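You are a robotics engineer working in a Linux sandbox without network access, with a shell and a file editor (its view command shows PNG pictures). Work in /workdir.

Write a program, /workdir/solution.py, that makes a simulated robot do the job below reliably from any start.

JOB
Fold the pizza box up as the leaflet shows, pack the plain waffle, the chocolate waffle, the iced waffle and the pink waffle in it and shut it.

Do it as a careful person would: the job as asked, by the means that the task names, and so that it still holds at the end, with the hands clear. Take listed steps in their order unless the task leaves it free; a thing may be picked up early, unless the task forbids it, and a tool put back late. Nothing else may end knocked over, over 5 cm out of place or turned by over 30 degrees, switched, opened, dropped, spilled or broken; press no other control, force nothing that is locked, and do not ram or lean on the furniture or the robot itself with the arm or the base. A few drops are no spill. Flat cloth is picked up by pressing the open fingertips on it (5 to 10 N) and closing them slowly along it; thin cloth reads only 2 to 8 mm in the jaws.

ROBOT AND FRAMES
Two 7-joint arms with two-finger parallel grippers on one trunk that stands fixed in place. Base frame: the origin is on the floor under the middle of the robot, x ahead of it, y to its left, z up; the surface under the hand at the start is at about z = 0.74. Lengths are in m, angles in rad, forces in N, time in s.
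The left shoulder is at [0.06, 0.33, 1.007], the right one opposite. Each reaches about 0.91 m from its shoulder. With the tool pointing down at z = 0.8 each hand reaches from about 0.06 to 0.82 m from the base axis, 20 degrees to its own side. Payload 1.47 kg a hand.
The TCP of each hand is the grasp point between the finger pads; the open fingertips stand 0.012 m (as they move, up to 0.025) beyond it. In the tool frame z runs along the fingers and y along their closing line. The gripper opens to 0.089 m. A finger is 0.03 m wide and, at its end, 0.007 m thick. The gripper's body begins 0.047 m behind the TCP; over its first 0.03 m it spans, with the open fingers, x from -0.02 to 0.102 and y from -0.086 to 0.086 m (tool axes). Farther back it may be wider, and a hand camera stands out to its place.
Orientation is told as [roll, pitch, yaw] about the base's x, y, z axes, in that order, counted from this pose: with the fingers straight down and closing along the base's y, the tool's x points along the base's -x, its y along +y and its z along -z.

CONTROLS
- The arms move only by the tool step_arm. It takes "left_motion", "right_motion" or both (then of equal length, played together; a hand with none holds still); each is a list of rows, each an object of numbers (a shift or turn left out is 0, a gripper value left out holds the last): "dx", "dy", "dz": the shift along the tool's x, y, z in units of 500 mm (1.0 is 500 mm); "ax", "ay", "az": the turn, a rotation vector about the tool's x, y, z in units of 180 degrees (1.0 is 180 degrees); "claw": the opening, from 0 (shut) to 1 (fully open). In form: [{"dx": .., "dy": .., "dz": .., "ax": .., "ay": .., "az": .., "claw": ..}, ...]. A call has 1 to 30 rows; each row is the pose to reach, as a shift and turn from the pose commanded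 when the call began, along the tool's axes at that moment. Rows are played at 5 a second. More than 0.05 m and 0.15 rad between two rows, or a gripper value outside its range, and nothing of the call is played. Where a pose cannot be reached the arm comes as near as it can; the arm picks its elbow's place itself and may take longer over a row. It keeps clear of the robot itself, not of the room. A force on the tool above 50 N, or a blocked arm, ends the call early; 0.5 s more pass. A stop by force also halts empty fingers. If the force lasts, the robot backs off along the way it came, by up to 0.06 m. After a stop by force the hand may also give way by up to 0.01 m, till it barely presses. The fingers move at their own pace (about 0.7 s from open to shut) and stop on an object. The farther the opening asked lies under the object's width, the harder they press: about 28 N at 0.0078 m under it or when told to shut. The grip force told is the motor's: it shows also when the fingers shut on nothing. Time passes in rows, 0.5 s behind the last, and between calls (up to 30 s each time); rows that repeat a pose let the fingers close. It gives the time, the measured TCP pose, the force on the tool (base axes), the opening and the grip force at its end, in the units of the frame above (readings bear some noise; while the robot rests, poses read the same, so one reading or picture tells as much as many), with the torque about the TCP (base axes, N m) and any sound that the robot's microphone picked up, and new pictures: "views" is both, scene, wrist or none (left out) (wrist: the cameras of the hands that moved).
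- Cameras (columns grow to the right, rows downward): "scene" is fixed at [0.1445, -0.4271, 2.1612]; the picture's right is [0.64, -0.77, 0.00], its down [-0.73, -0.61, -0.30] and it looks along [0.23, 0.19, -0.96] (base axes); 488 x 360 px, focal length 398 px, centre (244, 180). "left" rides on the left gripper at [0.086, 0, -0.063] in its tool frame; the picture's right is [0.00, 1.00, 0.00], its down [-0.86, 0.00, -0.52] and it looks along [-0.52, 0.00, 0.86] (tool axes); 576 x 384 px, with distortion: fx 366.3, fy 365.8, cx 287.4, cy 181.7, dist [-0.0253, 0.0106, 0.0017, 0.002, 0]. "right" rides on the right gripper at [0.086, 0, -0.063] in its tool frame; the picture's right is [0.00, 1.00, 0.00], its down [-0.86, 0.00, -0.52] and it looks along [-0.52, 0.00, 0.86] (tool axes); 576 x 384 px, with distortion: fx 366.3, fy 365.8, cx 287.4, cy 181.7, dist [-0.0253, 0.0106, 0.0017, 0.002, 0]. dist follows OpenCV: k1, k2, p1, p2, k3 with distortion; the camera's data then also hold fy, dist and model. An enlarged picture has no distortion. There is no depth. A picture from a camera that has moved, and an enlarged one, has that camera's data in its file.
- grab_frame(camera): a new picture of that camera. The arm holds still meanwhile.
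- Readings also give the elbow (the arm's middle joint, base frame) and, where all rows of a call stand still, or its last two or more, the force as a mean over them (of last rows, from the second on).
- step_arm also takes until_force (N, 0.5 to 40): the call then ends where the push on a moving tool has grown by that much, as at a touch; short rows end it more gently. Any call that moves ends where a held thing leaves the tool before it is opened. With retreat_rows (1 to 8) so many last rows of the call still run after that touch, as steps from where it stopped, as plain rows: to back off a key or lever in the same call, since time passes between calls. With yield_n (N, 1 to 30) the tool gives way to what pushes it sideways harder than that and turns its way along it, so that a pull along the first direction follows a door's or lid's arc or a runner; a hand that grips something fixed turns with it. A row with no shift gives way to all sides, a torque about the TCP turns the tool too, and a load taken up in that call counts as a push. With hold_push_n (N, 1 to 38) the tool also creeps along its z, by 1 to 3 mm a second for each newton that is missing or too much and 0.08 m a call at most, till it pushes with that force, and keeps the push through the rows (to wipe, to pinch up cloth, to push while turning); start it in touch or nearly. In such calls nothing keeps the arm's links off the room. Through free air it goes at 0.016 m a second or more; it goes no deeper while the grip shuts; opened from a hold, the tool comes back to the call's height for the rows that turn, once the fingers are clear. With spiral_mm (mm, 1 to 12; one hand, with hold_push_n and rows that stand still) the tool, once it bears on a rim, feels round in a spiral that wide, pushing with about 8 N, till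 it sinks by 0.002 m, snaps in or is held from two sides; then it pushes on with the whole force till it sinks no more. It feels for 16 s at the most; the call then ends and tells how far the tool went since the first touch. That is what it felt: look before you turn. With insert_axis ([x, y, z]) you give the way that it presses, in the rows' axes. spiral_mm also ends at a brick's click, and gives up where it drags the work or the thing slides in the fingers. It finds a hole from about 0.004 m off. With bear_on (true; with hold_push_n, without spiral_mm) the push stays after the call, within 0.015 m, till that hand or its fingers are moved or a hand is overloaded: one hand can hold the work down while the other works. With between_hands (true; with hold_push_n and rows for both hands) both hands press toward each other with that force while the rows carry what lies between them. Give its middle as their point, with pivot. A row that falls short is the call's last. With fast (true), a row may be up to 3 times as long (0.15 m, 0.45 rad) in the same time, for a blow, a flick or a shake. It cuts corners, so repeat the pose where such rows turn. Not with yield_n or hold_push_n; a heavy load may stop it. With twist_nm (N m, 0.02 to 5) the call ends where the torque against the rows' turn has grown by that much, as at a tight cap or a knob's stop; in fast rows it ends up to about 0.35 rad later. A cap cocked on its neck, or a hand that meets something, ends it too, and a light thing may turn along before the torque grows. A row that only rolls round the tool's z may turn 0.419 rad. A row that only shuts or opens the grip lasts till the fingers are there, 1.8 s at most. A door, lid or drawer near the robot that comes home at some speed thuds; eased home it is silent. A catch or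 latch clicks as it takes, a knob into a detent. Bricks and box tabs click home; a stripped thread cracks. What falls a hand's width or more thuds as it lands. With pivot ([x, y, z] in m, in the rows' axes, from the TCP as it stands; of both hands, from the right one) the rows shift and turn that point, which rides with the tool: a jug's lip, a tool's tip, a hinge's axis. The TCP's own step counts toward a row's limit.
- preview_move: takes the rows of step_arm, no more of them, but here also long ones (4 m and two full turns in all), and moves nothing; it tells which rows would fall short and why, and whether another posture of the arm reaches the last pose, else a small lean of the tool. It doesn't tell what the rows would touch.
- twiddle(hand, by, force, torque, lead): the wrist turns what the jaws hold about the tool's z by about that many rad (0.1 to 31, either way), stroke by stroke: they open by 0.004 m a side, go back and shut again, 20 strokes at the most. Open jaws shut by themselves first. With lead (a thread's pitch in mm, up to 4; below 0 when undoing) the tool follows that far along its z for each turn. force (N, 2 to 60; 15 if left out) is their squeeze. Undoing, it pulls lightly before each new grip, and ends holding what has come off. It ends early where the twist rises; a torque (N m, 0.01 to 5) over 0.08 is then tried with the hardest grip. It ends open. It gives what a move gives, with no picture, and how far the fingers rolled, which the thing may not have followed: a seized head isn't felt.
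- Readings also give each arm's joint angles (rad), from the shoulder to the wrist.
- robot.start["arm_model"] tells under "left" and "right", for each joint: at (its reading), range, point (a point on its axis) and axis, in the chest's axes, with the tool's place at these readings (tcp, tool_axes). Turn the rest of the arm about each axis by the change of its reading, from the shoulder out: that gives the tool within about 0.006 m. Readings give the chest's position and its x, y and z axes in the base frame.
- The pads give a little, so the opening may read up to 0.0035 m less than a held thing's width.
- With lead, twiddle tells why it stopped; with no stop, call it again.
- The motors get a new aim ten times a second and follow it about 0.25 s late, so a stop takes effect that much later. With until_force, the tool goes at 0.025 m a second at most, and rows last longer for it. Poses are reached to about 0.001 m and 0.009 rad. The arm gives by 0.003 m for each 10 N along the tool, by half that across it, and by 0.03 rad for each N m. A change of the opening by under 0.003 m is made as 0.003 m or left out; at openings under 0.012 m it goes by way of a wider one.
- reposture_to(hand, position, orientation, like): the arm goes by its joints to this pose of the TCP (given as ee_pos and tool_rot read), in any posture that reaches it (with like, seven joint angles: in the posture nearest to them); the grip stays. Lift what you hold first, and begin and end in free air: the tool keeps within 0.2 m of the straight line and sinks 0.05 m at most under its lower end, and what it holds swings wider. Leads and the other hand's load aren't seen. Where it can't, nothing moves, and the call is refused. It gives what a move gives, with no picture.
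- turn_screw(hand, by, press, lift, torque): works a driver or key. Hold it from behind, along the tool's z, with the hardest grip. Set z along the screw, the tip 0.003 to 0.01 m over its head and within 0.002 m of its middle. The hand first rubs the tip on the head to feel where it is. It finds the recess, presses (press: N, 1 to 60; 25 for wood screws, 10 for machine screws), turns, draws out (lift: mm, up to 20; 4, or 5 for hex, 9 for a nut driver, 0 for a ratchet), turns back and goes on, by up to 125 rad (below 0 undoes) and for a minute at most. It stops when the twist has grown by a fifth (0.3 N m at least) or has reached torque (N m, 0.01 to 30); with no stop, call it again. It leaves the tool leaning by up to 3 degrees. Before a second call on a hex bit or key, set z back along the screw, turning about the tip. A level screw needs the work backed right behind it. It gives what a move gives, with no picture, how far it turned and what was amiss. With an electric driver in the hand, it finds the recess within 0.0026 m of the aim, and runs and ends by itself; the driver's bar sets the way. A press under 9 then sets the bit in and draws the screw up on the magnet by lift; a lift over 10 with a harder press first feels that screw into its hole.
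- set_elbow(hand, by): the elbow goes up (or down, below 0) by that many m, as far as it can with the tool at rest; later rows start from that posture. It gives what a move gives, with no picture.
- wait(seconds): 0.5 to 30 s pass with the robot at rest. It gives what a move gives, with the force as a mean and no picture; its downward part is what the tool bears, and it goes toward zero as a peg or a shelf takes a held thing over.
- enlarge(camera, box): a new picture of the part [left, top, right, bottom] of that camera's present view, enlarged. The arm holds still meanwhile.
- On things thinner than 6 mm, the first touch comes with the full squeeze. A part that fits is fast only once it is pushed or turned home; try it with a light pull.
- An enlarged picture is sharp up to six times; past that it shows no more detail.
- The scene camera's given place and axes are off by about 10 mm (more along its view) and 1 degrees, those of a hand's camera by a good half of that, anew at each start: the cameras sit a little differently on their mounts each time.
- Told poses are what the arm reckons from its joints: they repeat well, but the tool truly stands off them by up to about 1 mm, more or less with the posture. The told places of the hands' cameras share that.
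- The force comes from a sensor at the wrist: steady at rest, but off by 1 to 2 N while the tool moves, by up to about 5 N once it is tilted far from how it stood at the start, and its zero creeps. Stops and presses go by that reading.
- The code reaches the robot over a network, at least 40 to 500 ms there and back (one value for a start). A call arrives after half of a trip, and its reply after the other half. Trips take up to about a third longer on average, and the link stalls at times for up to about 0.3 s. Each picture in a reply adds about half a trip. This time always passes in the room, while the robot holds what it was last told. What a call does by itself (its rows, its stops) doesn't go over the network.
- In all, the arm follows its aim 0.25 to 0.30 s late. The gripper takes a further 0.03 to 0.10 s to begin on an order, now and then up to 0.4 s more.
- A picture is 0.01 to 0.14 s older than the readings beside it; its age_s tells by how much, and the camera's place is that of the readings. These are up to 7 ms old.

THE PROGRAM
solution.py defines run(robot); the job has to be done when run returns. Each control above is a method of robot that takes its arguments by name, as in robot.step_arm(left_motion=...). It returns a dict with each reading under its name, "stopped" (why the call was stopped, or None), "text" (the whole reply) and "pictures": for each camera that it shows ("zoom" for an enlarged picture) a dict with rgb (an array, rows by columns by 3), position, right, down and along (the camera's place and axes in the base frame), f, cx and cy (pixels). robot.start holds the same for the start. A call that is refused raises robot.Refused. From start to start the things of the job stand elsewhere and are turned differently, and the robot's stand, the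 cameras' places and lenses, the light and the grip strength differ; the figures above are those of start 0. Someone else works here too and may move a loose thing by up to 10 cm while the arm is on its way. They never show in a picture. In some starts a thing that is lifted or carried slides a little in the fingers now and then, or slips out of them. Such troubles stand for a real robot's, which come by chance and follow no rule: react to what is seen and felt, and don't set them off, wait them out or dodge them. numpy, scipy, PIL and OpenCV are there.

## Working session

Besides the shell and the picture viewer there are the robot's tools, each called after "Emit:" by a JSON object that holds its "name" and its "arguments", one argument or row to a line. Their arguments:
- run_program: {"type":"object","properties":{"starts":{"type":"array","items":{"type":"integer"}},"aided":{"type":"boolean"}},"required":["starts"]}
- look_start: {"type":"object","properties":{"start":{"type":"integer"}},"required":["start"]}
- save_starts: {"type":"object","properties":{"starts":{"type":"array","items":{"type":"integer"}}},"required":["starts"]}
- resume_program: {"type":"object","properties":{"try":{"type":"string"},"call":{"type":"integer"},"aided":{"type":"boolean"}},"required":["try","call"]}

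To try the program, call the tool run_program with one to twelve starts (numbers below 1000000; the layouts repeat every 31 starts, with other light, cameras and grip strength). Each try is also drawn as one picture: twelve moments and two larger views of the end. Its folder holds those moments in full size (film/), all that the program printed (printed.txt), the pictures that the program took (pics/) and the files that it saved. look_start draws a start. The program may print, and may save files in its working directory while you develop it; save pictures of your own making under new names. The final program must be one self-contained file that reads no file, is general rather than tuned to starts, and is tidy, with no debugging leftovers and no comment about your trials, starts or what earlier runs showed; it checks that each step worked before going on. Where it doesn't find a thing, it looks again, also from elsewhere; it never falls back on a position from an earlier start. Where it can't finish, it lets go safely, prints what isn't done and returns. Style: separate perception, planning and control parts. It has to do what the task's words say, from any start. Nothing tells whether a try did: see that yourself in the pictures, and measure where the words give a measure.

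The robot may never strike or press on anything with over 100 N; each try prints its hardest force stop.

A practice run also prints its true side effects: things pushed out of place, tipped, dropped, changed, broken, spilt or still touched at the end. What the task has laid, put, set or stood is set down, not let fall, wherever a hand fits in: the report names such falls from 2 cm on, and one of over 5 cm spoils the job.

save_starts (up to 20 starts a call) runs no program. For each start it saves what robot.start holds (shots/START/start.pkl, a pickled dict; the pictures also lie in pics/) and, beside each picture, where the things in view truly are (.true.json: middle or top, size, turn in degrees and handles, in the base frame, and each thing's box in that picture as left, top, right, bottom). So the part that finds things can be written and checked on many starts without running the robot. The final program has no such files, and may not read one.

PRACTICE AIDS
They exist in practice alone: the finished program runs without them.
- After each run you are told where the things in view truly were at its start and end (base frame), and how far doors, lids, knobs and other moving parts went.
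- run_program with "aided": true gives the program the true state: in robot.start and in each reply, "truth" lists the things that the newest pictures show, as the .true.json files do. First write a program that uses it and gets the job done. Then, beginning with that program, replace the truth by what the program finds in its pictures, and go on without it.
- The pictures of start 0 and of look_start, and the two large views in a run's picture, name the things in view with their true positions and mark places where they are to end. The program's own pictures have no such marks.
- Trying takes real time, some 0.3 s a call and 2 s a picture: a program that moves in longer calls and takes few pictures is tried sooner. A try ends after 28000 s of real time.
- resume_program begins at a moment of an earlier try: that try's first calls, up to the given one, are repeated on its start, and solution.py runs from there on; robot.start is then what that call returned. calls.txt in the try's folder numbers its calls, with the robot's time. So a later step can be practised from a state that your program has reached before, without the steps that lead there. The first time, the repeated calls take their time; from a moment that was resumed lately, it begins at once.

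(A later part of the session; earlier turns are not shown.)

```bash
cd /workdir; cat tmp/t_tab.py; sed -n '/== 4/,/== 5/p' runs/076_start1045/log.txt | cut -c1-200; grep -h -A12 "play front wall" runs/076_*/log.txt | grep "^    #" | awk '/\[ *-?0\. +-23\./' | cut -c1-120
```

```text
def TEST(job):
    job.arrange(4); step=job.arranger.form(4,job.box); grip=job.pin_down(step)
    job.play(replace(step,strokes=step.strokes[:9]),grip)
    a=job.arms; B=job.box.axes.T; prev=step.strokes[8].ways['left'][-1]
    for w in step.strokes[9].ways['left']:
        for sh in (1/3,2/3,1):
            x=job.box.carry(prev.toward(w,sh)); a.move({'left':[x],'right':[grip.but(force=grip.force-job.BRACE*x.force*(1,1,0))]},2,push=3,rest=1); SPY.grab_frame(camera='scene')
            log('  v',job.box.inner(x.point)[1].round(1),'cmd',B@x.force,'L',B@a.force('left'),job.box.inner(a.measured('left').about(x.tip).point),'R',B@a.force('right'),job.box.inner(a.measured('right').about(grip.tip).point),SPY.truth['pizza box']['centre'],SPY.truth['pizza box'].get('tilt'),SPY.angles()[-14:])
        prev=w; SPY.enlarge(camera='scene',box=[150,60,390,240])
== 4 call 113 t=249 nF=85 fB=-40 nB=-40
  #115 fit left [469.8 -40.7  13.4] agr 0.55 err [ 0.6 -0.8 -0.6]
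  #118 press right 31 -> 31.8 dz -0.2 [-0.8 -0.7 31.2]
  #119 fit left [469.9 -40.7  13.5] agr 0.65 err [ 0.7 -0.9 -0.5]
  play front wall form 0 margin [25.7]
    #122 [ 0. 18.  2.] [ 0. 18.  1.] [ -0. -12.  31.] [-0.7  0.8  0.5] nF=85 fB=-40 nB=-40
    #123 [-0. 14. 13.] [-1.  9. 12.] [-1. -9. 31.] [-1.  -0.1  0.5] nF=85 fB=-40 nB=-40 WT=13 IW=53
    #125 [-0.  2. -2.] [-0.  1. -1.] [-0. -1. 31.] [-1.  -0.1  0.5] nF=85 fB=-40 nB=-40 FW=28 WT=11 IW=40
    #126 [0. 3. 2.] [1. 1. 2.] [-0. -1. 31.] [-1.  -0.1  0.5] fB=-40 nB=-40 WT=12 IW=42
    #127 [ 0.  9. 20.] [ 1.  5. 16.] [ 1. -5. 30.] [-1.  -0.1  0.5] fB=-40 nB=-40 WT=22 IW=49
    #128 [ 0.  0. 13.] [-0. -1. 10.] [-1. -0. 31.] [-1.  -0.1  0.5] fB=-40 nB=-40 WT=78 IW=44
    #129 [-0. -6.  1.] [-2. -2.  3.] [-0.  3. 30.] [-1.  -0.1  0.5] fB=-40 nB=-40 WT=96 IW=62
   #130 note: stopped in row 13 (right hand): the force on the tool passed its limit at 50 N (the readings are from after the stop); the commanded pose is now the measured one
!! trying again: a move fell short: stopped in row 13 (right hand): the force on the tool passed its limit at 50 N (the readings are from after the stop); the commanded pose is now the measured one
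  #136 fit right [470.  -36.9  13.6] agr 0.58 err [ 1.  -0.2 -0.4]
  #138 fit left [469.1 -34.7  13.6] agr 0.43 err [ 0.6  2.2 -0.4]
  #141 press right 31 -> 30.6 dz -0.1 [-1.7  1.2 32. ]
  #142 fit left [469.3 -34.4  13.6] agr 0.48 err [ 1.   2.4 -0.4]
  play front wall form 0 margin [25.1]
    #145 [ 0. 18.  2.] [-0. -0. -0.] [ -1. -10.  33.] [-0.9 -2.4  0.4] fB=-40 nB=-40 WT=80 IW=99
    #146 [ 0. 14. 13.] [-0. -0. -0.] [ 0. -7. 32.] [-0.9 -2.4  0.4] fB=-40 nB=-40 WT=80 IW=99
    #148 [ 0.  2. -2.] [-0. -0. -0.] [ 0.  1. 32.] [-0.7 -1.5  0.4] fB=-40 nB=-40 WT=80 IW=99
    #149 [-0.  3.  2.] [-0.  0. -0.] [ 1.  1. 32.] [-0.9 -2.4  0.4] fB=-40 nB=-40 WT=80 IW=99
    #150 [-0.  9. 20.] [-0. -0.  0.] [ 0. -3. 32.] [-0.7 -1.5  0.4] fB=-40 nB=-40 WT=80 IW=99
    #151 [-0.  0. 13.] [ 0. -0.  0.] [-2.  2. 35.] [-0.7 -1.5  0.4] fB=-40 nB=-40 WT=80 IW=99
    #152 [-0. -6.  1.] [-1.  2.  5.] [-0.  6. 34.] [-0.9 -2.4  0.4] fB=-40 nB=-40 WT=80 IW=99
   #153 note: heard: click, click
    #153 [ -0. -23.  -6.] [  3. -23.  -0.] [-1. 17. 35.] [-0.9 -2.4  0.4] fB=-40 nB=-40 WT=81 IW=100
    #155 [ 0.  0. 20.] [ 1. -1. 17.] [-0.  2. 32.] [-1.9 -2.2  0.4] fB=-40 nB=-40
  #160 fit left [469.1 -34.7  13.8] agr 0.66 err [ 1.6  2.  -0.2]
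  took front wall True | fB=-40 nB=-39
== 5 call 160 t=384 fB=-40 nB=-39
    #152 [  0. -23.  -6.] [  1. -16.  -2.] [-0. 15. 31.] [0.  0.9 0.2] fB=-40 nB=-39 WT=72 IW=108
    #142 [  0. -23.  -6.] [  0. -19.  -0.] [-0. 15. 33.] [-1.  -0.6  0.1] fB=-39 nB=-39 WT=72 IW=108
    #130 [ -0. -23.  -6.] [ -1. -19.  -2.] [-1. 15. 32.] [0.1 1.1 0.2] fB=-40 nB=-39 WT=72 IW=108
    #130 [  0. -23.  -6.] [ -1. -17.  -0.] [ 1. 14. 29.] [ 2.3  1.4 -0.3] fB=-40 nB=-39 WT=72 IW=108
    #151 [  0. -23.  -6.] [ -1. -22.   3.] [ 0. 15. 29.] [ 0.4 -0.5 -0. ] fB=-43 nB=-39 WT=70 IW=105
    #175 [ -0. -23.  -6.] [  3. -21.   0.] [-1. 16. 32.] [ 0.4  0.7 -0.1] fB=-43 nB=-39 WT=71 IW=109
    #164 [  0. -23.  -6.] [ -1. -16.  -1.] [-0. 14. 29.] [0.8 2.3 0.5] fB=-40 nB=-39 WT=72 IW=108
    #121 [ -0. -23.  -6.] [ -2. -19.  -1.] [ 1. 15. 30.] [ 0.5 -0.1 -0.4] fB=-40 nB=-39 WT=72 IW=108
    #153 [ -0. -23.  -6.] [  3. -23.  -0.] [-1. 17. 35.] [-0.9 -2.4  0.4] fB=-40 nB=-40 WT=81 IW=100
    #154 [ -0. -23.  -6.] [  0. -17.  -3.] [-0. 15. 33.] [ 0.9  0.  -0.2] fB=-40 nB=-39 WT=72 IW=109
    #166 [  0. -23.  -6.] [ -0. -17.  -2.] [-0. 15. 26.] [0.1 0.4 0. ] fB=-40 nB=-39 WT=72 IW=108
    #141 [  0. -23.  -6.] [ -1. -20.  -3.] [-1. 17. 32.] [ 0.4 -1.2  0.1] fB=-39 nB=-39 WT=72 IW=108
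```

Emit:
{"name": "run_program", "arguments": {
  "starts": [1054,1056,1057,1058,1059,1062,1063,1064,1065,1066,1071,1081],
  "aided": true
}}

```text
start 1054: the program ran to its end; ended at 891 s after 417 calls; force stops 0; side effects: none; picture: runs/078_start1054/film.png
truly, at the start (base frame, m): pizza box middle [0.458, -0.267, 0.741], turned 155.0 degrees; plain waffle middle [0.629, 0.235, 0.757], turned 160.0 degrees; pizza box inside top [0.458, -0.268, 0.743], turned 155.0 degrees; chocolate waffle middle [0.71, 0.2, 0.757], turned 155.0 degrees; iced waffle middle [0.58, 0.12, 0.757], turned 153.0 degrees; pink waffle middle [0.661, 0.085, 0.757], turned 159.0 degrees; pizza box front wall middle [0.514, -0.148, 0.741], turned to -0.0 degrees (shut 90.0, open 0.0); pizza box wall top middle [0.525, -0.123, 0.741], turned to 0.0 degrees (shut 90.0, open 0.0); pizza box inner wall middle [0.536, -0.099, 0.741], turned to 0.0 degrees (shut 90.0, open 0.0); pizza box left front ear middle [0.628, -0.2, 0.741], turned to -0.0 degrees (shut 90.0, open 0.0); pizza box right front ear middle [0.4, -0.094, 0.741], turned to -0.0 degrees (shut 90.0, open 0.0); pizza box left side middle [0.572, -0.32, 0.741], turned to 0.0 degrees (shut 90.0, open 0.0); pizza box right side middle [0.344, -0.214, 0.741], turned to 0.0 degrees (shut 90.0, open 0.0); waffle board middle [0.645, 0.16, 0.744], turned 157.0 degrees; pizza box leaflet middle [0.833, -0.257, 0.873], turned -94.0 degrees; pizza box back wall middle [0.403, -0.385, 0.741], turned to -0.0 degrees (shut 90.0, open 0.0)
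truly, at the end (base frame, m): pizza box middle [0.4, -0.075, 0.741], turned -173.0 degrees; pizza box inside top [0.4, -0.077, 0.743], turned -173.0 degrees; pizza box back wall middle [0.413, -0.182, 0.766], turned to 87.4 degrees (shut 90.0, open 0.0); pizza box left back ear middle [0.487, -0.169, 0.766], turned to 89.4 degrees (shut 90.0, open 0.0)
truly, parts that move: pizza box front wall turns from 90 (shut) to 0 (open) degrees: -0 at the start, -0 to 90.8 on the way, 89.4 at the end; pizza box wall top turns from 90 (shut) to 0 (open) degrees: 0 at the start, 0 to 96.3 on the way, 86.7 at the end; pizza box inner wall turns from 90 (shut) to 0 (open) degrees: 0 at the start, 0 to 107.3 on the way, 92.4 at the end; pizza box left front ear turns from 90 (shut) to 0 (open) degrees: -0 at the start, -78.9 to 166.8 on the way, 89.6 at the end; pizza box right front ear turns from 90 (shut) to 0 (open) degrees: -0 at the start, -78.9 to 166 on the way, 89.6 at the end; pizza box left side turns from 90 (shut) to 0 (open) degrees: 0 at the start, 0 to 161.6 on the way, 89.8 at the end; pizza box right side turns from 90 (shut) to 0 (open) degrees: 0 at the start, 0 to 161.9 on the way, 90.2 at the end; pizza box back wall turns from 90 (shut) to 0 (open) degrees: -0 at the start, -0.1 to 90.5 on the way, 87.4 at the end
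trying again: a finger met something beside the chocolate waffle

start 1056: the program ran to its end; ended at 854 s after 377 calls; force stops 0; side effects: none; picture: runs/078_start1056/film.png
truly, at the start (base frame, m): pizza box middle [0.555, -0.076, 0.741], turned 176.0 degrees; plain waffle middle [0.663, 0.303, 0.757], turned 93.0 degrees; pizza box inside top [0.555, -0.077, 0.743], turned 176.0 degrees; chocolate waffle middle [0.663, 0.215, 0.757], turned 88.0 degrees; iced waffle middle [0.538, 0.303, 0.757], turned 86.0 degrees; pink waffle middle [0.538, 0.215, 0.757], turned 92.0 degrees; pizza box right side middle [0.43, -0.068, 0.741], turned to 0.0 degrees (shut 90.0, open 0.0); pizza box right front ear middle [0.438, 0.064, 0.741], turned to -0.0 degrees (shut 90.0, open 0.0); pizza box right back ear middle [0.422, -0.198, 0.741], turned to 0.0 degrees (shut 90.0, open 0.0); pizza box front wall middle [0.564, 0.055, 0.741], turned to -0.0 degrees (shut 90.0, open 0.0); pizza box wall top middle [0.565, 0.082, 0.741], turned to 0.0 degrees (shut 90.0, open 0.0); pizza box back wall middle [0.547, -0.206, 0.741], turned to -0.0 degrees (shut 90.0, open 0.0); pizza box inner wall middle [0.567, 0.109, 0.741], turned to 0.0 degrees (shut 90.0, open 0.0); pizza box left side middle [0.681, -0.083, 0.741], turned to 0.0 degrees (shut 90.0, open 0.0); pizza box left front ear middle [0.689, 0.049, 0.741], turned to -0.0 degrees (shut 90.0, open 0.0); waffle board middle [0.6, 0.259, 0.744], turned 90.0 degrees
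truly, at the end (base frame, m): pizza box inside top [0.468, -0.076, 0.743], turned -173.0 degrees; pizza box back wall middle [0.481, -0.181, 0.766], turned to 87.4 degrees (shut 90.0, open 0.0); waffle board middle [0.6, 0.259, 0.744], turned 90.0 degrees; pizza box left back ear middle [0.554, -0.168, 0.766], turned to 89.4 degrees (shut 90.0, open 0.0)
truly, parts that move: pizza box right side turns from 90 (shut) to 0 (open) degrees: 0 at the start, 0 to 161.5 on the way, 90.3 at the end; pizza box right front ear turns from 90 (shut) to 0 (open) degrees: -0 at the start, -78.9 to 165.5 on the way, 89.6 at the end; pizza box right back ear turns from 90 (shut) to 0 (open) degrees: 0 at the start, -78.9 to 171.2 on the way, 89.4 at the end; pizza box front wall turns from 90 (shut) to 0 (open) degrees: -0 at the start, -0 to 90.6 on the way, 89.4 at the end; pizza box wall top turns from 90 (shut) to 0 (open) degrees: 0 at the start, 0 to 96.9 on the way, 85.9 at the end; pizza box back wall turns from 90 (shut) to 0 (open) degrees: -0 at the start, -0 to 90.5 on the way, 87.4 at the end; pizza box inner wall turns from 90 (shut) to 0 (open) degrees: 0 at the start, 0 to 108.1 on the way, 93.3 at the end; pizza box left side turns from 90 (shut) to 0 (open) degrees: 0 at the start, 0 to 161.5 on the way, 89.8 at the end

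start 1057: the program ran to its end; ended at 858 s after 394 calls; force stops 0; side effects: none; picture: runs/078_start1057/film.png
truly, at the start (base frame, m): pizza box middle [0.636, -0.312, 0.741], turned -160.0 degrees; plain waffle middle [0.696, 0.089, 0.757], turned 39.0 degrees; pizza box inside top [0.637, -0.314, 0.743], turned -160.0 degrees; chocolate waffle middle [0.625, 0.037, 0.757], turned 34.0 degrees; iced waffle middle [0.623, 0.19, 0.757], turned 32.0 degrees; pink waffle middle [0.552, 0.139, 0.757], turned 38.0 degrees; pizza box right front ear middle [0.473, -0.23, 0.741], turned to -0.0 degrees (shut 90.0, open 0.0); waffle board middle [0.624, 0.114, 0.744], turned 36.0 degrees; pizza box right side middle [0.518, -0.355, 0.741], turned to 0.0 degrees (shut 90.0, open 0.0); pizza box wall top middle [0.583, -0.163, 0.741], turned to 0.0 degrees (shut 90.0, open 0.0); pizza box inner wall middle [0.573, -0.138, 0.741], turned to 0.0 degrees (shut 90.0, open 0.0); pizza box front wall middle [0.592, -0.189, 0.741], turned to -0.0 degrees (shut 90.0, open 0.0); pizza box right back ear middle [0.563, -0.477, 0.741], turned to 0.0 degrees (shut 90.0, open 0.0); pizza box left front ear middle [0.709, -0.145, 0.741], turned to -0.0 degrees (shut 90.0, open 0.0); pizza box back wall middle [0.681, -0.435, 0.741], turned to -0.0 degrees (shut 90.0, open 0.0); pizza box left side middle [0.755, -0.269, 0.741], turned to 0.0 degrees (shut 90.0, open 0.0)
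truly, at the end (base frame, m): pizza box middle [0.516, -0.16, 0.741], turned 159.0 degrees; plain waffle middle [0.696, 0.089, 0.757], turned 39.0 degrees; pizza box inside top [0.515, -0.162, 0.743], turned 159.0 degrees; chocolate waffle middle [0.625, 0.037, 0.757], turned 34.0 degrees; iced waffle middle [0.623, 0.19, 0.757], turned 32.0 degrees; pink waffle middle [0.552, 0.139, 0.757], turned 38.0 degrees; pizza box left lid wing middle [0.512, -0.435, 0.769], turned to 98.4 degrees (shut 90.0, open 0.0); pizza box lid flap middle [0.384, -0.506, 0.772], turned to 47.4 degrees (shut 90.0, open 0.0); pizza box lid middle [0.425, -0.399, 0.75], turned to 0.5 degrees (shut 90.0, open 0.0); pizza box right lid wing middle [0.335, -0.368, 0.769], turned to 95.8 degrees (shut 90.0, open 0.0); pizza box left back ear middle [0.548, -0.284, 0.766], turned to 88.0 degrees (shut 90.0, open 0.0); pizza box back wall middle [0.469, -0.282, 0.743], turned to 3.0 degrees (shut 90.0, open 0.0); pizza box right back ear middle [0.409, -0.231, 0.765], turned to 88.3 degrees (shut 90.0, open 0.0); pizza box left side middle [0.611, -0.196, 0.766], turned to 89.9 degrees (shut 90.0, open 0.0)
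truly, parts that move: pizza box right front ear turns from 90 (shut) to 0 (open) degrees: -0 at the start, -78.9 to 165.7 on the way, 89.6 at the end; pizza box right side turns from 90 (shut) to 0 (open) degrees: 0 at the start, 0 to 161.8 on the way, 90 at the end; pizza box wall top turns from 90 (shut) to 0 (open) degrees: 0 at the start, 0 to 96.7 on the way, 86.5 at the end; pizza box inner wall turns from 90 (shut) to 0 (open) degrees: 0 at the start, 0 to 108.5 on the way, 92.6 at the end; pizza box front wall turns from 90 (shut) to 0 (open) degrees: -0 at the start, -0 to 90.9 on the way, 89.4 at the end; pizza box right back ear turns from 90 (shut) to 0 (open) degrees: 0 at the start, -78.9 to 170.5 on the way, 88.3 at the end; pizza box left front ear turns from 90 (shut) to 0 (open) degrees: -0 at the start, -78.9 to 166.3 on the way, 89.6 at the end; pizza box back wall turns from 90 (shut) to 0 (open) degrees: -0 at the start, -0 to 84.4 on the way, 3 at the end
trying again: the box isn't to be seen
trying again: the box isn't to be seen
trying again: the box isn't to be seen
trying again: the box isn't to be seen
trying again: the box isn't to be seen
trying again: the box isn't to be seen
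not done: the lid won't fold

start 1058: the program ran to its end; ended at 965 s after 392 calls; force stops 0; side effects: none; picture: runs/078_start1058/film.png
truly, at the start (base frame, m): pizza box middle [0.553, -0.24, 0.741], turned 165.0 degrees; plain waffle middle [0.534, 0.178, 0.757], turned -120.0 degrees; pizza box inside top [0.553, -0.242, 0.743], turned 165.0 degrees; chocolate waffle middle [0.582, 0.252, 0.757], turned -125.0 degrees; iced waffle middle [0.639, 0.11, 0.757], turned -127.0 degrees; pink waffle middle [0.687, 0.184, 0.757], turned -121.0 degrees; pizza box right side middle [0.432, -0.209, 0.741], turned to 0.0 degrees (shut 90.0, open 0.0); pizza box right front ear middle [0.465, -0.08, 0.741], turned to -0.0 degrees (shut 90.0, open 0.0); waffle board middle [0.61, 0.181, 0.744], turned -123.0 degrees; pizza box right back ear middle [0.399, -0.335, 0.741], turned to 0.0 degrees (shut 90.0, open 0.0); pizza box front wall middle [0.586, -0.114, 0.741], turned to -0.0 degrees (shut 90.0, open 0.0); pizza box wall top middle [0.593, -0.087, 0.741], turned to 0.0 degrees (shut 90.0, open 0.0); pizza box inner wall middle [0.6, -0.061, 0.741], turned to 0.0 degrees (shut 90.0, open 0.0); pizza box back wall middle [0.52, -0.367, 0.741], turned to -0.0 degrees (shut 90.0, open 0.0); pizza box left side middle [0.675, -0.272, 0.741], turned to 0.0 degrees (shut 90.0, open 0.0); pizza box left front ear middle [0.708, -0.144, 0.741], turned to -0.0 degrees (shut 90.0, open 0.0)
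truly, at the end (base frame, m): pizza box middle [0.419, -0.017, 0.741], turned -173.0 degrees; pizza box inside top [0.419, -0.019, 0.743], turned -173.0 degrees
truly, parts that move: pizza box right side turns from 90 (shut) to 0 (open) degrees: 0 at the start, 0 to 161.8 on the way, 90.3 at the end; pizza box right front ear turns from 90 (shut) to 0 (open) degrees: -0 at the start, -78.9 to 164.6 on the way, 89.6 at the end; pizza box right back ear turns from 90 (shut) to 0 (open) degrees: 0 at the start, -78.9 to 171.3 on the way, 89.4 at the end; pizza box front wall turns from 90 (shut) to 0 (open) degrees: -0 at the start, -0.1 to 90.6 on the way, 89.4 at the end; pizza box wall top turns from 90 (shut) to 0 (open) degrees: 0 at the start, 0 to 96.5 on the way, 86.9 at the end; pizza box inner wall turns from 90 (shut) to 0 (open) degrees: 0 at the start, 0 to 108.4 on the way, 92.3 at the end; pizza box back wall turns from 90 (shut) to 0 (open) degrees: -0 at the start, -0 to 90.5 on the way, 87.4 at the end; pizza box left side turns from 90 (shut) to 0 (open) degrees: 0 at the start, 0 to 161.6 on the way, 89.9 at the end

start 1059: the program ran to its end; ended at 703 s after 323 calls; force stops 0; side effects: picnic flap is still touched; picture: runs/078_start1059/film.png
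truly, at the start (base frame, m): pizza box middle [0.61, -0.138, 0.741], turned 175.0 degrees; plain waffle middle [0.86, 0.246, 0.757], turned 26.0 degrees; pizza box inside top [0.609, -0.14, 0.743], turned 175.0 degrees; chocolate waffle middle [0.779, 0.211, 0.757], turned 21.0 degrees; iced waffle middle [0.81, 0.361, 0.757], turned 19.0 degrees; pink waffle middle [0.73, 0.326, 0.757], turned 25.0 degrees; pizza box right side middle [0.484, -0.127, 0.741], turned to 0.0 degrees (shut 90.0, open 0.0); pizza box right back ear middle [0.473, -0.256, 0.741], turned to 0.0 degrees (shut 90.0, open 0.0); pizza box right front ear middle [0.496, 0.005, 0.741], turned to -0.0 degrees (shut 90.0, open 0.0); pizza box back wall middle [0.598, -0.268, 0.741], turned to -0.0 degrees (shut 90.0, open 0.0); pizza box front wall middle [0.621, -0.008, 0.741], turned to -0.0 degrees (shut 90.0, open 0.0); pizza box wall top middle [0.624, 0.02, 0.741], turned to 0.0 degrees (shut 90.0, open 0.0); pizza box inner wall middle [0.626, 0.046, 0.741], turned to 0.0 degrees (shut 90.0, open 0.0); pizza box right lid wing middle [0.471, -0.386, 0.741], turned to 0.0 degrees (shut 90.0, open 0.0); pizza box left side middle [0.735, -0.149, 0.741], turned to 0.0 degrees (shut 90.0, open 0.0); pizza box lid middle [0.587, -0.393, 0.741], turned to 0.0 degrees (shut 90.0, open 0.0)
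truly, at the end (base frame, m): pizza box middle [0.614, -0.256, 0.83], turned -180.0 degrees; plain waffle middle [0.86, 0.246, 0.757], turned 26.0 degrees; pizza box inside top [0.613, -0.257, 0.832], turned -180.0 degrees; chocolate waffle middle [0.779, 0.211, 0.757], turned 21.0 degrees; iced waffle middle [0.81, 0.361, 0.757], turned 19.0 degrees; pink waffle middle [0.73, 0.326, 0.757], turned 25.0 degrees; pizza box lid flap middle [0.463, -0.441, 1.088], turned to 19.9 degrees (shut 90.0, open 0.0); pizza box lid middle [0.521, -0.406, 0.989], turned to 1.6 degrees (shut 90.0, open 0.0); pizza box right lid wing middle [0.434, -0.39, 0.948], turned to 95.1 degrees (shut 90.0, open 0.0); pizza box left lid wing middle [0.597, -0.39, 1.045], turned to 98.3 degrees (shut 90.0, open 0.0); pizza box back wall middle [0.581, -0.363, 0.887], turned to 44.3 degrees (shut 90.0, open 0.0); pizza box right back ear middle [0.517, -0.342, 0.848], turned to 88.3 degrees (shut 90.0, open 0.0); pizza box left back ear middle [0.646, -0.341, 0.923], turned to 90.6 degrees (shut 90.0, open 0.0); pizza box right side middle [0.516, -0.247, 0.798], turned to 90.0 degrees (shut 90.0, open 0.0); pizza box left side middle [0.691, -0.247, 0.901], turned to 89.8 degrees (shut 90.0, open 0.0); pizza box wall top middle [0.613, -0.142, 0.832], turned to 86.6 degrees (shut 90.0, open 0.0)
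truly, parts that move: pizza box right side turns from 90 (shut) to 0 (open) degrees: 0 at the start, 0 to 161.6 on the way, 90 at the end; pizza box right back ear turns from 90 (shut) to 0 (open) degrees: 0 at the start, -78.9 to 170.9 on the way, 88.3 at the end; pizza box right front ear turns from 90 (shut) to 0 (open) degrees: -0 at the start, -78.9 to 166.1 on the way, 89.6 at the end; pizza box back wall turns from 90 (shut) to 0 (open) degrees: -0 at the start, -0 to 88.2 on the way, 44.3 at the end; pizza box front wall turns from 90 (shut) to 0 (open) degrees: -0 at the start, -0 to 90.6 on the way, 89.4 at the end; pizza box wall top turns from 90 (shut) to 0 (open) degrees: 0 at the start, 0 to 96.4 on the way, 86.6 at the end; pizza box inner wall turns from 90 (shut) to 0 (open) degrees: 0 at the start, 0 to 107.8 on the way, 92.6 at the end; pizza box right lid wing turns from 90 (shut) to 0 (open) degrees: 0 at the start, 0 to 172 on the way, 95.1 at the end
trying again: a pose is out of reach
not done: the box isn't to be seen

start 1062: the program ran to its end; ended at 820 s after 297 calls; force stops 3, the hardest at 52 N; side effects: none; picture: runs/078_start1062/film.png
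truly, at the start (base frame, m): pizza box middle [0.593, -0.136, 0.741], turned 173.0 degrees; plain waffle middle [0.555, 0.138, 0.757], turned -86.0 degrees; pizza box inside top [0.593, -0.138, 0.743], turned 173.0 degrees; chocolate waffle middle [0.554, 0.226, 0.757], turned -91.0 degrees; iced waffle middle [0.68, 0.14, 0.757], turned -93.0 degrees; pink waffle middle [0.679, 0.228, 0.757], turned -87.0 degrees; pizza box right side middle [0.468, -0.12, 0.741], turned to 0.0 degrees (shut 90.0, open 0.0); pizza box right back ear middle [0.452, -0.249, 0.741], turned to 0.0 degrees (shut 90.0, open 0.0); pizza box right front ear middle [0.485, 0.011, 0.741], turned to -0.0 degrees (shut 90.0, open 0.0); pizza box back wall middle [0.576, -0.266, 0.741], turned to -0.0 degrees (shut 90.0, open 0.0); pizza box front wall middle [0.61, -0.006, 0.741], turned to -0.0 degrees (shut 90.0, open 0.0); pizza box right lid wing middle [0.445, -0.379, 0.741], turned to 0.0 degrees (shut 90.0, open 0.0); pizza box wall top middle [0.613, 0.021, 0.741], turned to 0.0 degrees (shut 90.0, open 0.0); pizza box inner wall middle [0.617, 0.047, 0.741], turned to 0.0 degrees (shut 90.0, open 0.0); waffle board middle [0.617, 0.183, 0.744], turned -89.0 degrees; pizza box lid middle [0.56, -0.39, 0.741], turned to 0.0 degrees (shut 90.0, open 0.0)
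truly, at the end (base frame, m): pizza box middle [0.499, -0.216, 0.741], turned -166.0 degrees; plain waffle middle [0.555, 0.138, 0.757], turned -86.0 degrees; pizza box inside top [0.499, -0.218, 0.743], turned -166.0 degrees; chocolate waffle middle [0.554, 0.226, 0.757], turned -91.0 degrees; iced waffle middle [0.68, 0.14, 0.757], turned -93.0 degrees; pink waffle middle [0.679, 0.228, 0.757], turned -87.0 degrees; pizza box right back ear middle [0.413, -0.366, 0.765], turned to -39.6 degrees (shut 90.0, open 0.0); pizza box right lid wing middle [0.45, -0.496, 0.742], turned to 0.0 degrees (shut 90.0, open 0.0); pizza box lid middle [0.561, -0.465, 0.742], turned to -0.0 degrees (shut 90.0, open 0.0); pizza box back wall middle [0.531, -0.343, 0.742], turned to 0.0 degrees (shut 90.0, open 0.0); pizza box right side middle [0.399, -0.241, 0.766], turned to 87.2 degrees (shut 90.0, open 0.0); pizza box left back ear middle [0.645, -0.307, 0.765], turned to -39.9 degrees (shut 90.0, open 0.0); pizza box lid flap middle [0.591, -0.582, 0.742], turned to 0.0 degrees (shut 90.0, open 0.0); pizza box left lid wing middle [0.675, -0.439, 0.742], turned to 0.1 degrees (shut 90.0, open 0.0); pizza box left side middle [0.597, -0.191, 0.766], turned to 89.4 degrees (shut 90.0, open 0.0)
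truly, parts that move: pizza box right side turns from 90 (shut) to 0 (open) degrees: 0 at the start, 0 to 161.6 on the way, 87.2 at the end; pizza box right back ear turns from 90 (shut) to 0 (open) degrees: 0 at the start, -78.9 to 0 on the way, -39.6 at the end; pizza box right front ear turns from 90 (shut) to 0 (open) degrees: -0 at the start, -78.9 to 94 on the way, 85 at the end; pizza box back wall turns from 90 (shut) to 0 (open) degrees: -0 at the start, -0.1 to 0.8 on the way, 0 at the end; pizza box front wall turns from 90 (shut) to 0 (open) degrees: -0 at the start, -0.1 to 90.6 on the way, 51.1 at the end; pizza box right lid wing turns from 90 (shut) to 0 (open) degrees: 0 at the start, 0 to 0 on the way, 0 at the end; pizza box wall top turns from 90 (shut) to 0 (open) degrees: 0 at the start, 0 to 13.8 on the way, 1 at the end; pizza box inner wall turns from 90 (shut) to 0 (open) degrees: 0 at the start, 0 to 140.5 on the way, 82.6 at the end
trying again: a move was stopped in row 17 (left hand): the force on the tool passed its limit at 52 N (the readings are from after the stop); the commanded pose is now the measured one
trying again: a move was stopped in row 16 (left hand): the force on the tool passed its limit at 51 N (the readings are from after the stop); the commanded pose is now the measured one
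trying again: a move was stopped in row 17 (left hand): the force on the tool passed its limit at 52 N (the readings are from after the stop); the commanded pose is now the measured one
not done: the front wall won't fold

start 1063: the program ran to its end; ended at 1073 s after 457 calls; force stops 1, the hardest at 50 N; side effects: none; picture: runs/078_start1063/film.png
truly, at the start (base frame, m): pizza box middle [0.61, -0.249, 0.741], turned -175.0 degrees; plain waffle middle [0.855, 0.036, 0.757], turned -14.0 degrees; pizza box inside top [0.61, -0.251, 0.743], turned -175.0 degrees; chocolate waffle middle [0.771, 0.062, 0.757], turned -19.0 degrees; iced waffle middle [0.892, 0.156, 0.757], turned -21.0 degrees; pink waffle middle [0.808, 0.182, 0.757], turned -15.0 degrees; pizza box right side middle [0.484, -0.26, 0.741], turned to 0.0 degrees (shut 90.0, open 0.0); pizza box right back ear middle [0.496, -0.39, 0.741], turned to 0.0 degrees (shut 90.0, open 0.0); pizza box right front ear middle [0.473, -0.128, 0.741], turned to -0.0 degrees (shut 90.0, open 0.0); pizza box back wall middle [0.621, -0.38, 0.741], turned to -0.0 degrees (shut 90.0, open 0.0); pizza box front wall middle [0.598, -0.119, 0.741], turned to -0.0 degrees (shut 90.0, open 0.0); pizza box wall top middle [0.596, -0.092, 0.741], turned to 0.0 degrees (shut 90.0, open 0.0); pizza box inner wall middle [0.594, -0.065, 0.741], turned to 0.0 degrees (shut 90.0, open 0.0); pizza box right lid wing middle [0.516, -0.518, 0.741], turned to 0.0 degrees (shut 90.0, open 0.0); pizza box left side middle [0.735, -0.239, 0.741], turned to 0.0 degrees (shut 90.0, open 0.0); pizza box lid middle [0.632, -0.505, 0.741], turned to 0.0 degrees (shut 90.0, open 0.0)
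truly, at the end (base frame, m): pizza box middle [0.537, -0.013, 0.741], turned -179.0 degrees; pizza box inside top [0.537, -0.014, 0.743], turned -179.0 degrees
truly, parts that move: pizza box right side turns from 90 (shut) to 0 (open) degrees: 0 at the start, 0 to 161.9 on the way, 89.7 at the end; pizza box right back ear turns from 90 (shut) to 0 (open) degrees: 0 at the start, -78.9 to 166.4 on the way, 89.4 at the end; pizza box right front ear turns from 90 (shut) to 0 (open) degrees: -0 at the start, -78.9 to 162 on the way, 89.6 at the end; pizza box back wall turns from 90 (shut) to 0 (open) degrees: -0 at the start, -0 to 90.5 on the way, 87.4 at the end; pizza box front wall turns from 90 (shut) to 0 (open) degrees: -0 at the start, -0 to 90.6 on the way, 89.4 at the end; pizza box wall top turns from 90 (shut) to 0 (open) degrees: 0 at the start, 0 to 96.9 on the way, 87.5 at the end; pizza box inner wall turns from 90 (shut) to 0 (open) degrees: 0 at the start, 0 to 100.6 on the way, 91.7 at the end; pizza box right lid wing turns from 90 (shut) to 0 (open) degrees: 0 at the start, 0 to 172 on the way, 96.6 at the end
trying again: a move was stopped in row 13 (right hand): the force on the tool passed its limit at 50 N (the readings are from after the stop); the commanded pose is now the measured one

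start 1064: the program ran to its end; ended at 947 s after 393 calls; force stops 1, the hardest at 50 N; side effects: none; picture: runs/078_start1064/film.png
truly, at the start (base frame, m): pizza box middle [0.565, -0.108, 0.741], turned -177.0 degrees; plain waffle middle [0.585, 0.347, 0.757], turned 157.0 degrees; pizza box inside top [0.566, -0.11, 0.743], turned -177.0 degrees; chocolate waffle middle [0.664, 0.308, 0.757], turned 152.0 degrees; iced waffle middle [0.53, 0.235, 0.757], turned 150.0 degrees; pink waffle middle [0.608, 0.196, 0.757], turned 156.0 degrees; pizza box right side middle [0.44, -0.114, 0.741], turned to 0.0 degrees (shut 90.0, open 0.0); waffle board middle [0.597, 0.272, 0.744], turned 154.0 degrees; pizza box right back ear middle [0.446, -0.244, 0.741], turned to 0.0 degrees (shut 90.0, open 0.0); pizza box right front ear middle [0.434, 0.018, 0.741], turned to -0.0 degrees (shut 90.0, open 0.0); pizza box inner wall middle [0.557, 0.076, 0.741], turned to 0.0 degrees (shut 90.0, open 0.0); pizza box back wall middle [0.571, -0.239, 0.741], turned to -0.0 degrees (shut 90.0, open 0.0); pizza box front wall middle [0.56, 0.022, 0.741], turned to -0.0 degrees (shut 90.0, open 0.0); pizza box wall top middle [0.559, 0.05, 0.741], turned to 0.0 degrees (shut 90.0, open 0.0); pizza box left side middle [0.691, -0.103, 0.741], turned to 0.0 degrees (shut 90.0, open 0.0); pizza box right lid wing middle [0.461, -0.373, 0.741], turned to 0.0 degrees (shut 90.0, open 0.0)
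truly, at the end (base frame, m): pizza box middle [0.505, -0.016, 0.741], turned -173.0 degrees; pizza box inside top [0.505, -0.018, 0.743], turned -173.0 degrees; waffle board middle [0.597, 0.272, 0.744], turned 154.0 degrees
truly, parts that move: pizza box right side turns from 90 (shut) to 0 (open) degrees: 0 at the start, 0 to 161.7 on the way, 90.1 at the end; pizza box right back ear turns from 90 (shut) to 0 (open) degrees: 0 at the start, -78.9 to 170 on the way, 89.4 at the end; pizza box right front ear turns from 90 (shut) to 0 (open) degrees: -0 at the start, -78.9 to 164.8 on the way, 89.6 at the end; pizza box inner wall turns from 90 (shut) to 0 (open) degrees: 0 at the start, 0 to 99.6 on the way, 93 at the end; pizza box back wall turns from 90 (shut) to 0 (open) degrees: -0 at the start, -0 to 90.5 on the way, 87.4 at the end; pizza box front wall turns from 90 (shut) to 0 (open) degrees: -0 at the start, -0 to 90.8 on the way, 89.4 at the end; pizza box wall top turns from 90 (shut) to 0 (open) degrees: 0 at the start, 0 to 96.7 on the way, 86.1 at the end; pizza box left side turns from 90 (shut) to 0 (open) degrees: 0 at the start, 0 to 161.5 on the way, 89.8 at the end
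trying again: a move was stopped in row 13 (right hand): the force on the tool passed its limit at 50 N (the readings are from after the stop); the commanded pose is now the measured one

start 1065: the program ran to its end; ended at 776 s after 367 calls; force stops 0; side effects: none; picture: runs/078_start1065/film.png
truly, at the start (base frame, m): pizza box middle [0.59, -0.181, 0.741], turned -168.0 degrees; plain waffle middle [0.683, 0.238, 0.757], turned 65.0 degrees; pizza box inside top [0.59, -0.183, 0.743], turned -168.0 degrees; chocolate waffle middle [0.642, 0.16, 0.757], turned 60.0 degrees; iced waffle middle [0.573, 0.297, 0.757], turned 58.0 degrees; pink waffle middle [0.531, 0.219, 0.757], turned 64.0 degrees; pizza box right side middle [0.467, -0.208, 0.741], turned to 0.0 degrees (shut 90.0, open 0.0); pizza box right front ear middle [0.439, -0.079, 0.741], turned to -0.0 degrees (shut 90.0, open 0.0); waffle board middle [0.607, 0.228, 0.744], turned 62.0 degrees; pizza box inner wall middle [0.55, 0.0, 0.741], turned to 0.0 degrees (shut 90.0, open 0.0); pizza box front wall middle [0.562, -0.053, 0.741], turned to -0.0 degrees (shut 90.0, open 0.0); pizza box wall top middle [0.556, -0.027, 0.741], turned to 0.0 degrees (shut 90.0, open 0.0); pizza box right back ear middle [0.495, -0.335, 0.741], turned to 0.0 degrees (shut 90.0, open 0.0); pizza box back wall middle [0.618, -0.309, 0.741], turned to -0.0 degrees (shut 90.0, open 0.0); pizza box left side middle [0.713, -0.154, 0.741], turned to 0.0 degrees (shut 90.0, open 0.0); pizza box left front ear middle [0.684, -0.025, 0.741], turned to -0.0 degrees (shut 90.0, open 0.0)
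truly, at the end (base frame, m): pizza box inside top [0.468, -0.016, 0.743], turned -166.0 degrees; waffle board middle [0.607, 0.228, 0.744], turned 62.0 degrees
truly, parts that move: pizza box right side turns from 90 (shut) to 0 (open) degrees: 0 at the start, 0 to 161.6 on the way, 90.1 at the end; pizza box right front ear turns from 90 (shut) to 0 (open) degrees: -0 at the start, -78.9 to 166.3 on the way, 89.6 at the end; pizza box inner wall turns from 90 (shut) to 0 (open) degrees: 0 at the start, 0 to 108.2 on the way, 92.7 at the end; pizza box front wall turns from 90 (shut) to 0 (open) degrees: -0 at the start, -0 to 90.8 on the way, 89.4 at the end; pizza box wall top turns from 90 (shut) to 0 (open) degrees: 0 at the start, 0 to 96.8 on the way, 86.4 at the end; pizza box right back ear turns from 90 (shut) to 0 (open) degrees: 0 at the start, -78.9 to 171 on the way, 89.4 at the end; pizza box back wall turns from 90 (shut) to 0 (open) degrees: -0 at the start, -0 to 90.5 on the way, 87.4 at the end; pizza box left side turns from 90 (shut) to 0 (open) degrees: 0 at the start, 0 to 161.5 on the way, 89.9 at the end

start 1066: the program ran to its end; ended at 797 s after 368 calls; force stops 0; side effects: none; picture: runs/078_start1066/film.png
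truly, at the start (base frame, m): pizza box middle [0.578, -0.081, 0.741], turned 167.0 degrees; plain waffle middle [0.463, 0.358, 0.757], turned -158.0 degrees; pizza box inside top [0.577, -0.082, 0.743], turned 167.0 degrees; chocolate waffle middle [0.547, 0.385, 0.757], turned -163.0 degrees; iced waffle middle [0.503, 0.239, 0.757], turned -165.0 degrees; pink waffle middle [0.586, 0.267, 0.757], turned -159.0 degrees; waffle board middle [0.525, 0.312, 0.744], turned -161.0 degrees; pizza box right side middle [0.456, -0.052, 0.741], turned to 0.0 degrees (shut 90.0, open 0.0); pizza box right front ear middle [0.486, 0.077, 0.741], turned to -0.0 degrees (shut 90.0, open 0.0); pizza box right back ear middle [0.426, -0.179, 0.741], turned to 0.0 degrees (shut 90.0, open 0.0); pizza box front wall middle [0.608, 0.047, 0.741], turned to -0.0 degrees (shut 90.0, open 0.0); pizza box wall top middle [0.614, 0.073, 0.741], turned to 0.0 degrees (shut 90.0, open 0.0); pizza box back wall middle [0.548, -0.208, 0.741], turned to -0.0 degrees (shut 90.0, open 0.0); pizza box inner wall middle [0.62, 0.099, 0.741], turned to 0.0 degrees (shut 90.0, open 0.0); pizza box left side middle [0.7, -0.109, 0.741], turned to 0.0 degrees (shut 90.0, open 0.0); pizza box left front ear middle [0.73, 0.02, 0.741], turned to -0.0 degrees (shut 90.0, open 0.0)
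truly, at the end (base frame, m): pizza box middle [0.467, 0.003, 0.741], turned -165.0 degrees; pizza box inside top [0.467, 0.001, 0.743], turned -165.0 degrees; waffle board middle [0.525, 0.312, 0.744], turned -161.0 degrees
truly, parts that move: pizza box right side turns from 90 (shut) to 0 (open) degrees: 0 at the start, 0 to 161.8 on the way, 90.2 at the end; pizza box right front ear turns from 90 (shut) to 0 (open) degrees: -0 at the start, -78.9 to 163.8 on the way, 89.6 at the end; pizza box right back ear turns from 90 (shut) to 0 (open) degrees: 0 at the start, -78.9 to 168.4 on the way, 89.4 at the end; pizza box front wall turns from 90 (shut) to 0 (open) degrees: -0 at the start, -0 to 90.7 on the way, 89.4 at the end; pizza box wall top turns from 90 (shut) to 0 (open) degrees: 0 at the start, 0 to 96.7 on the way, 86.8 at the end; pizza box back wall turns from 90 (shut) to 0 (open) degrees: -0 at the start, -0 to 90.5 on the way, 87.4 at the end; pizza box inner wall turns from 90 (shut) to 0 (open) degrees: 0 at the start, 0 to 108.1 on the way, 92.3 at the end; pizza box left side turns from 90 (shut) to 0 (open) degrees: 0 at the start, 0 to 161.4 on the way, 89.7 at the end

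start 1071: the program ran to its end; ended at 1809 s after 819 calls; force stops 2, the hardest at 52 N; side effects: none; picture: runs/078_start1071/film.png
truly, at the start (base frame, m): pizza box middle [0.42, -0.226, 0.741], turned 159.0 degrees; plain waffle middle [0.571, 0.113, 0.757], turned -82.0 degrees; pizza box inside top [0.419, -0.228, 0.743], turned 159.0 degrees; chocolate waffle middle [0.563, 0.2, 0.757], turned -87.0 degrees; iced waffle middle [0.696, 0.124, 0.757], turned -89.0 degrees; pink waffle middle [0.688, 0.212, 0.757], turned -83.0 degrees; pizza box front wall middle [0.467, -0.105, 0.741], turned to -0.0 degrees (shut 90.0, open 0.0); pizza box right side middle [0.303, -0.181, 0.741], turned to 0.0 degrees (shut 90.0, open 0.0); pizza box wall top middle [0.477, -0.079, 0.741], turned to 0.0 degrees (shut 90.0, open 0.0); pizza box left side middle [0.537, -0.272, 0.741], turned to 0.0 degrees (shut 90.0, open 0.0); pizza box right front ear middle [0.351, -0.057, 0.741], turned to -0.0 degrees (shut 90.0, open 0.0); pizza box inner wall middle [0.487, -0.054, 0.741], turned to 0.0 degrees (shut 90.0, open 0.0); pizza box back wall middle [0.372, -0.348, 0.741], turned to -0.0 degrees (shut 90.0, open 0.0); pizza box left front ear middle [0.585, -0.149, 0.741], turned to -0.0 degrees (shut 90.0, open 0.0); pizza box right back ear middle [0.255, -0.302, 0.741], turned to 0.0 degrees (shut 90.0, open 0.0); pizza box left back ear middle [0.489, -0.393, 0.741], turned to 0.0 degrees (shut 90.0, open 0.0)
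truly, at the end (base frame, m): pizza box middle [0.416, -0.122, 0.741], turned 173.0 degrees; plain waffle middle [0.483, -0.097, 0.774], turned -97.0 degrees; pizza box inside top [0.416, -0.124, 0.743], turned 173.0 degrees; chocolate waffle middle [0.563, 0.2, 0.757], turned -87.0 degrees; iced waffle middle [0.696, 0.124, 0.757], turned -89.0 degrees; pink waffle middle [0.688, 0.212, 0.757], turned -83.0 degrees; pizza box lid flap middle [0.376, -0.452, 0.879], turned to 47.2 degrees (shut 90.0, open 0.0); pizza box left lid wing middle [0.482, -0.364, 0.83], turned to 98.0 degrees (shut 90.0, open 0.0); pizza box lid middle [0.387, -0.359, 0.812], turned to 1.0 degrees (shut 90.0, open 0.0); pizza box right lid wing middle [0.294, -0.341, 0.83], turned to 96.1 degrees (shut 90.0, open 0.0); pizza box left back ear middle [0.478, -0.235, 0.766], turned to 87.5 degrees (shut 90.0, open 0.0); pizza box back wall middle [0.401, -0.249, 0.753], turned to 27.5 degrees (shut 90.0, open 0.0); pizza box right back ear middle [0.33, -0.216, 0.765], turned to 88.2 degrees (shut 90.0, open 0.0)
truly, parts that move: pizza box front wall turns from 90 (shut) to 0 (open) degrees: -0 at the start, -0 to 90.9 on the way, 89.4 at the end; pizza box right side turns from 90 (shut) to 0 (open) degrees: 0 at the start, 0 to 162.3 on the way, 90.6 at the end; pizza box wall top turns from 90 (shut) to 0 (open) degrees: 0 at the start, 0 to 97.1 on the way, 86.7 at the end; pizza box left side turns from 90 (shut) to 0 (open) degrees: 0 at the start, 0 to 161.7 on the way, 89.5 at the end; pizza box right front ear turns from 90 (shut) to 0 (open) degrees: -0 at the start, -78.8 to 168.6 on the way, 89.6 at the end; pizza box inner wall turns from 90 (shut) to 0 (open) degrees: 0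 at the start, 0 to 100.2 on the way, 92.5 at the end; pizza box back wall turns from 90 (shut) to 0 (open) degrees: -0 at the start, -0 to 89.9 on the way, 27.5 at the end; pizza box left front ear turns from 90 (shut) to 0 (open) degrees: -0 at the start, -78.9 to 165 on the way, 89.6 at the end
trying again: a move was stopped in row 30 (right hand): the force on the tool passed its limit at 52 N (the readings are from after the stop); the commanded pose is now the measured one
trying again: a move was stopped in row 13 (right hand): the force on the tool passed its limit at 50 N (the readings are from after the stop); the commanded pose is now the measured one
trying again: the plain waffle isn't where it was
trying again: the plain waffle isn't where it was
trying again: the plain waffle isn't where it was
trying again: the plain waffle isn't where it was
trying again: the plain waffle isn't where it was
trying again: the plain waffle isn't where it was
trying again: the plain waffle isn't where it was
trying again: the plain waffle isn't where it was
trying again: the plain waffle isn't where it was
trying again: the plain waffle isn't where it was
trying again: the plain waffle isn't where it was
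trying again: the plain waffle isn't where it was
trying again: the plain waffle isn't where it was
trying again: the plain waffle isn't where it was
trying again: the plain waffle isn't where it was
trying again: the plain waffle isn't where it was
trying again: the plain waffle isn't where it was
trying again: the plain waffle isn't where it was
trying again: the plain waffle isn't where it was
trying again: the plain waffle isn't where it was
trying again: the plain waffle isn't where it was
trying again: the plain waffle isn't where it was
trying again: the plain waffle isn't where it was
trying again: the plain waffle isn't where it was
not done: not all the waffles are packed

start 1081: the program ran to its end; ended at 1055 s after 494 calls; force stops 0; side effects: none; picture: runs/078_start1081/film.png
truly, at the start (base frame, m): pizza box middle [0.426, -0.229, 0.741], turned -173.0 degrees; plain waffle middle [0.554, 0.193, 0.757], turned 113.0 degrees; pizza box inside top [0.426, -0.231, 0.743], turned -173.0 degrees; chocolate waffle middle [0.585, 0.111, 0.757], turned 108.0 degrees; iced waffle middle [0.437, 0.15, 0.757], turned 106.0 degrees; pink waffle middle [0.467, 0.067, 0.757], turned 112.0 degrees; waffle board middle [0.511, 0.13, 0.744], turned 110.0 degrees; pizza box inner wall middle [0.405, -0.045, 0.741], turned to 0.0 degrees (shut 90.0, open 0.0); pizza box front wall middle [0.411, -0.099, 0.741], turned to -0.0 degrees (shut 90.0, open 0.0); pizza box wall top middle [0.408, -0.072, 0.741], turned to 0.0 degrees (shut 90.0, open 0.0); pizza box right side middle [0.301, -0.243, 0.741], turned to 0.0 degrees (shut 90.0, open 0.0); pizza box left side middle [0.551, -0.215, 0.741], turned to 0.0 degrees (shut 90.0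, open 0.0); pizza box right front ear middle [0.286, -0.112, 0.741], turned to -0.0 degrees (shut 90.0, open 0.0); pizza box left front ear middle [0.535, -0.083, 0.741], turned to -0.0 degrees (shut 90.0, open 0.0); pizza box back wall middle [0.441, -0.359, 0.741], turned to -0.0 degrees (shut 90.0, open 0.0); pizza box right back ear middle [0.316, -0.373, 0.741], turned to 0.0 degrees (shut 90.0, open 0.0)
truly, at the end (base frame, m): pizza box middle [0.496, -0.155, 0.741], turned 166.0 degrees; pizza box inside top [0.495, -0.157, 0.743], turned 166.0 degrees; pizza box back wall middle [0.47, -0.26, 0.766], turned to 87.4 degrees (shut 90.0, open 0.0); pizza box lid middle [0.494, -0.162, 0.788], turned to 93.5 degrees (shut 90.0, open 0.0); pizza box left lid wing middle [0.587, -0.182, 0.769], turned to 97.1 degrees (shut 90.0, open 0.0); pizza box leaflet middle [0.793, -0.348, 0.873], turned -80.0 degrees; pizza box left side middle [0.594, -0.179, 0.766], turned to 90.9 degrees (shut 90.0, open 0.0); pizza box right lid wing middle [0.402, -0.137, 0.769], turned to 95.3 degrees (shut 90.0, open 0.0)
truly, parts that move: pizza box inner wall turns from 90 (shut) to 0 (open) degrees: 0 at the start, 0 to 108.3 on the way, 92.7 at the end; pizza box front wall turns from 90 (shut) to 0 (open) degrees: -0 at the start, -0 to 90.9 on the way, 89.4 at the end; pizza box wall top turns from 90 (shut) to 0 (open) degrees: 0 at the start, 0 to 97.8 on the way, 86.4 at the end; pizza box right side turns from 90 (shut) to 0 (open) degrees: 0 at the start, 0 to 161.6 on the way, 90.4 at the end; pizza box left side turns from 90 (shut) to 0 (open) degrees: 0 at the start, 0 to 161.6 on the way, 90.9 at the end; pizza box right front ear turns from 90 (shut) to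 0 (open) degrees: -0 at the start, -78.9 to 166.3 on the way, 89.6 at the end; pizza box left front ear turns from 90 (shut) to 0 (open) degrees: -0 at the start, -78.9 to 162.4 on the way, 89.6 at the end; pizza box back wall turns from 90 (shut) to 0 (open) degrees: -0 at the start, -0.1 to 90.5 on the way, 87.4 at the end
trying again: a pose is out of reach
trying again: a pose is out of reach
```

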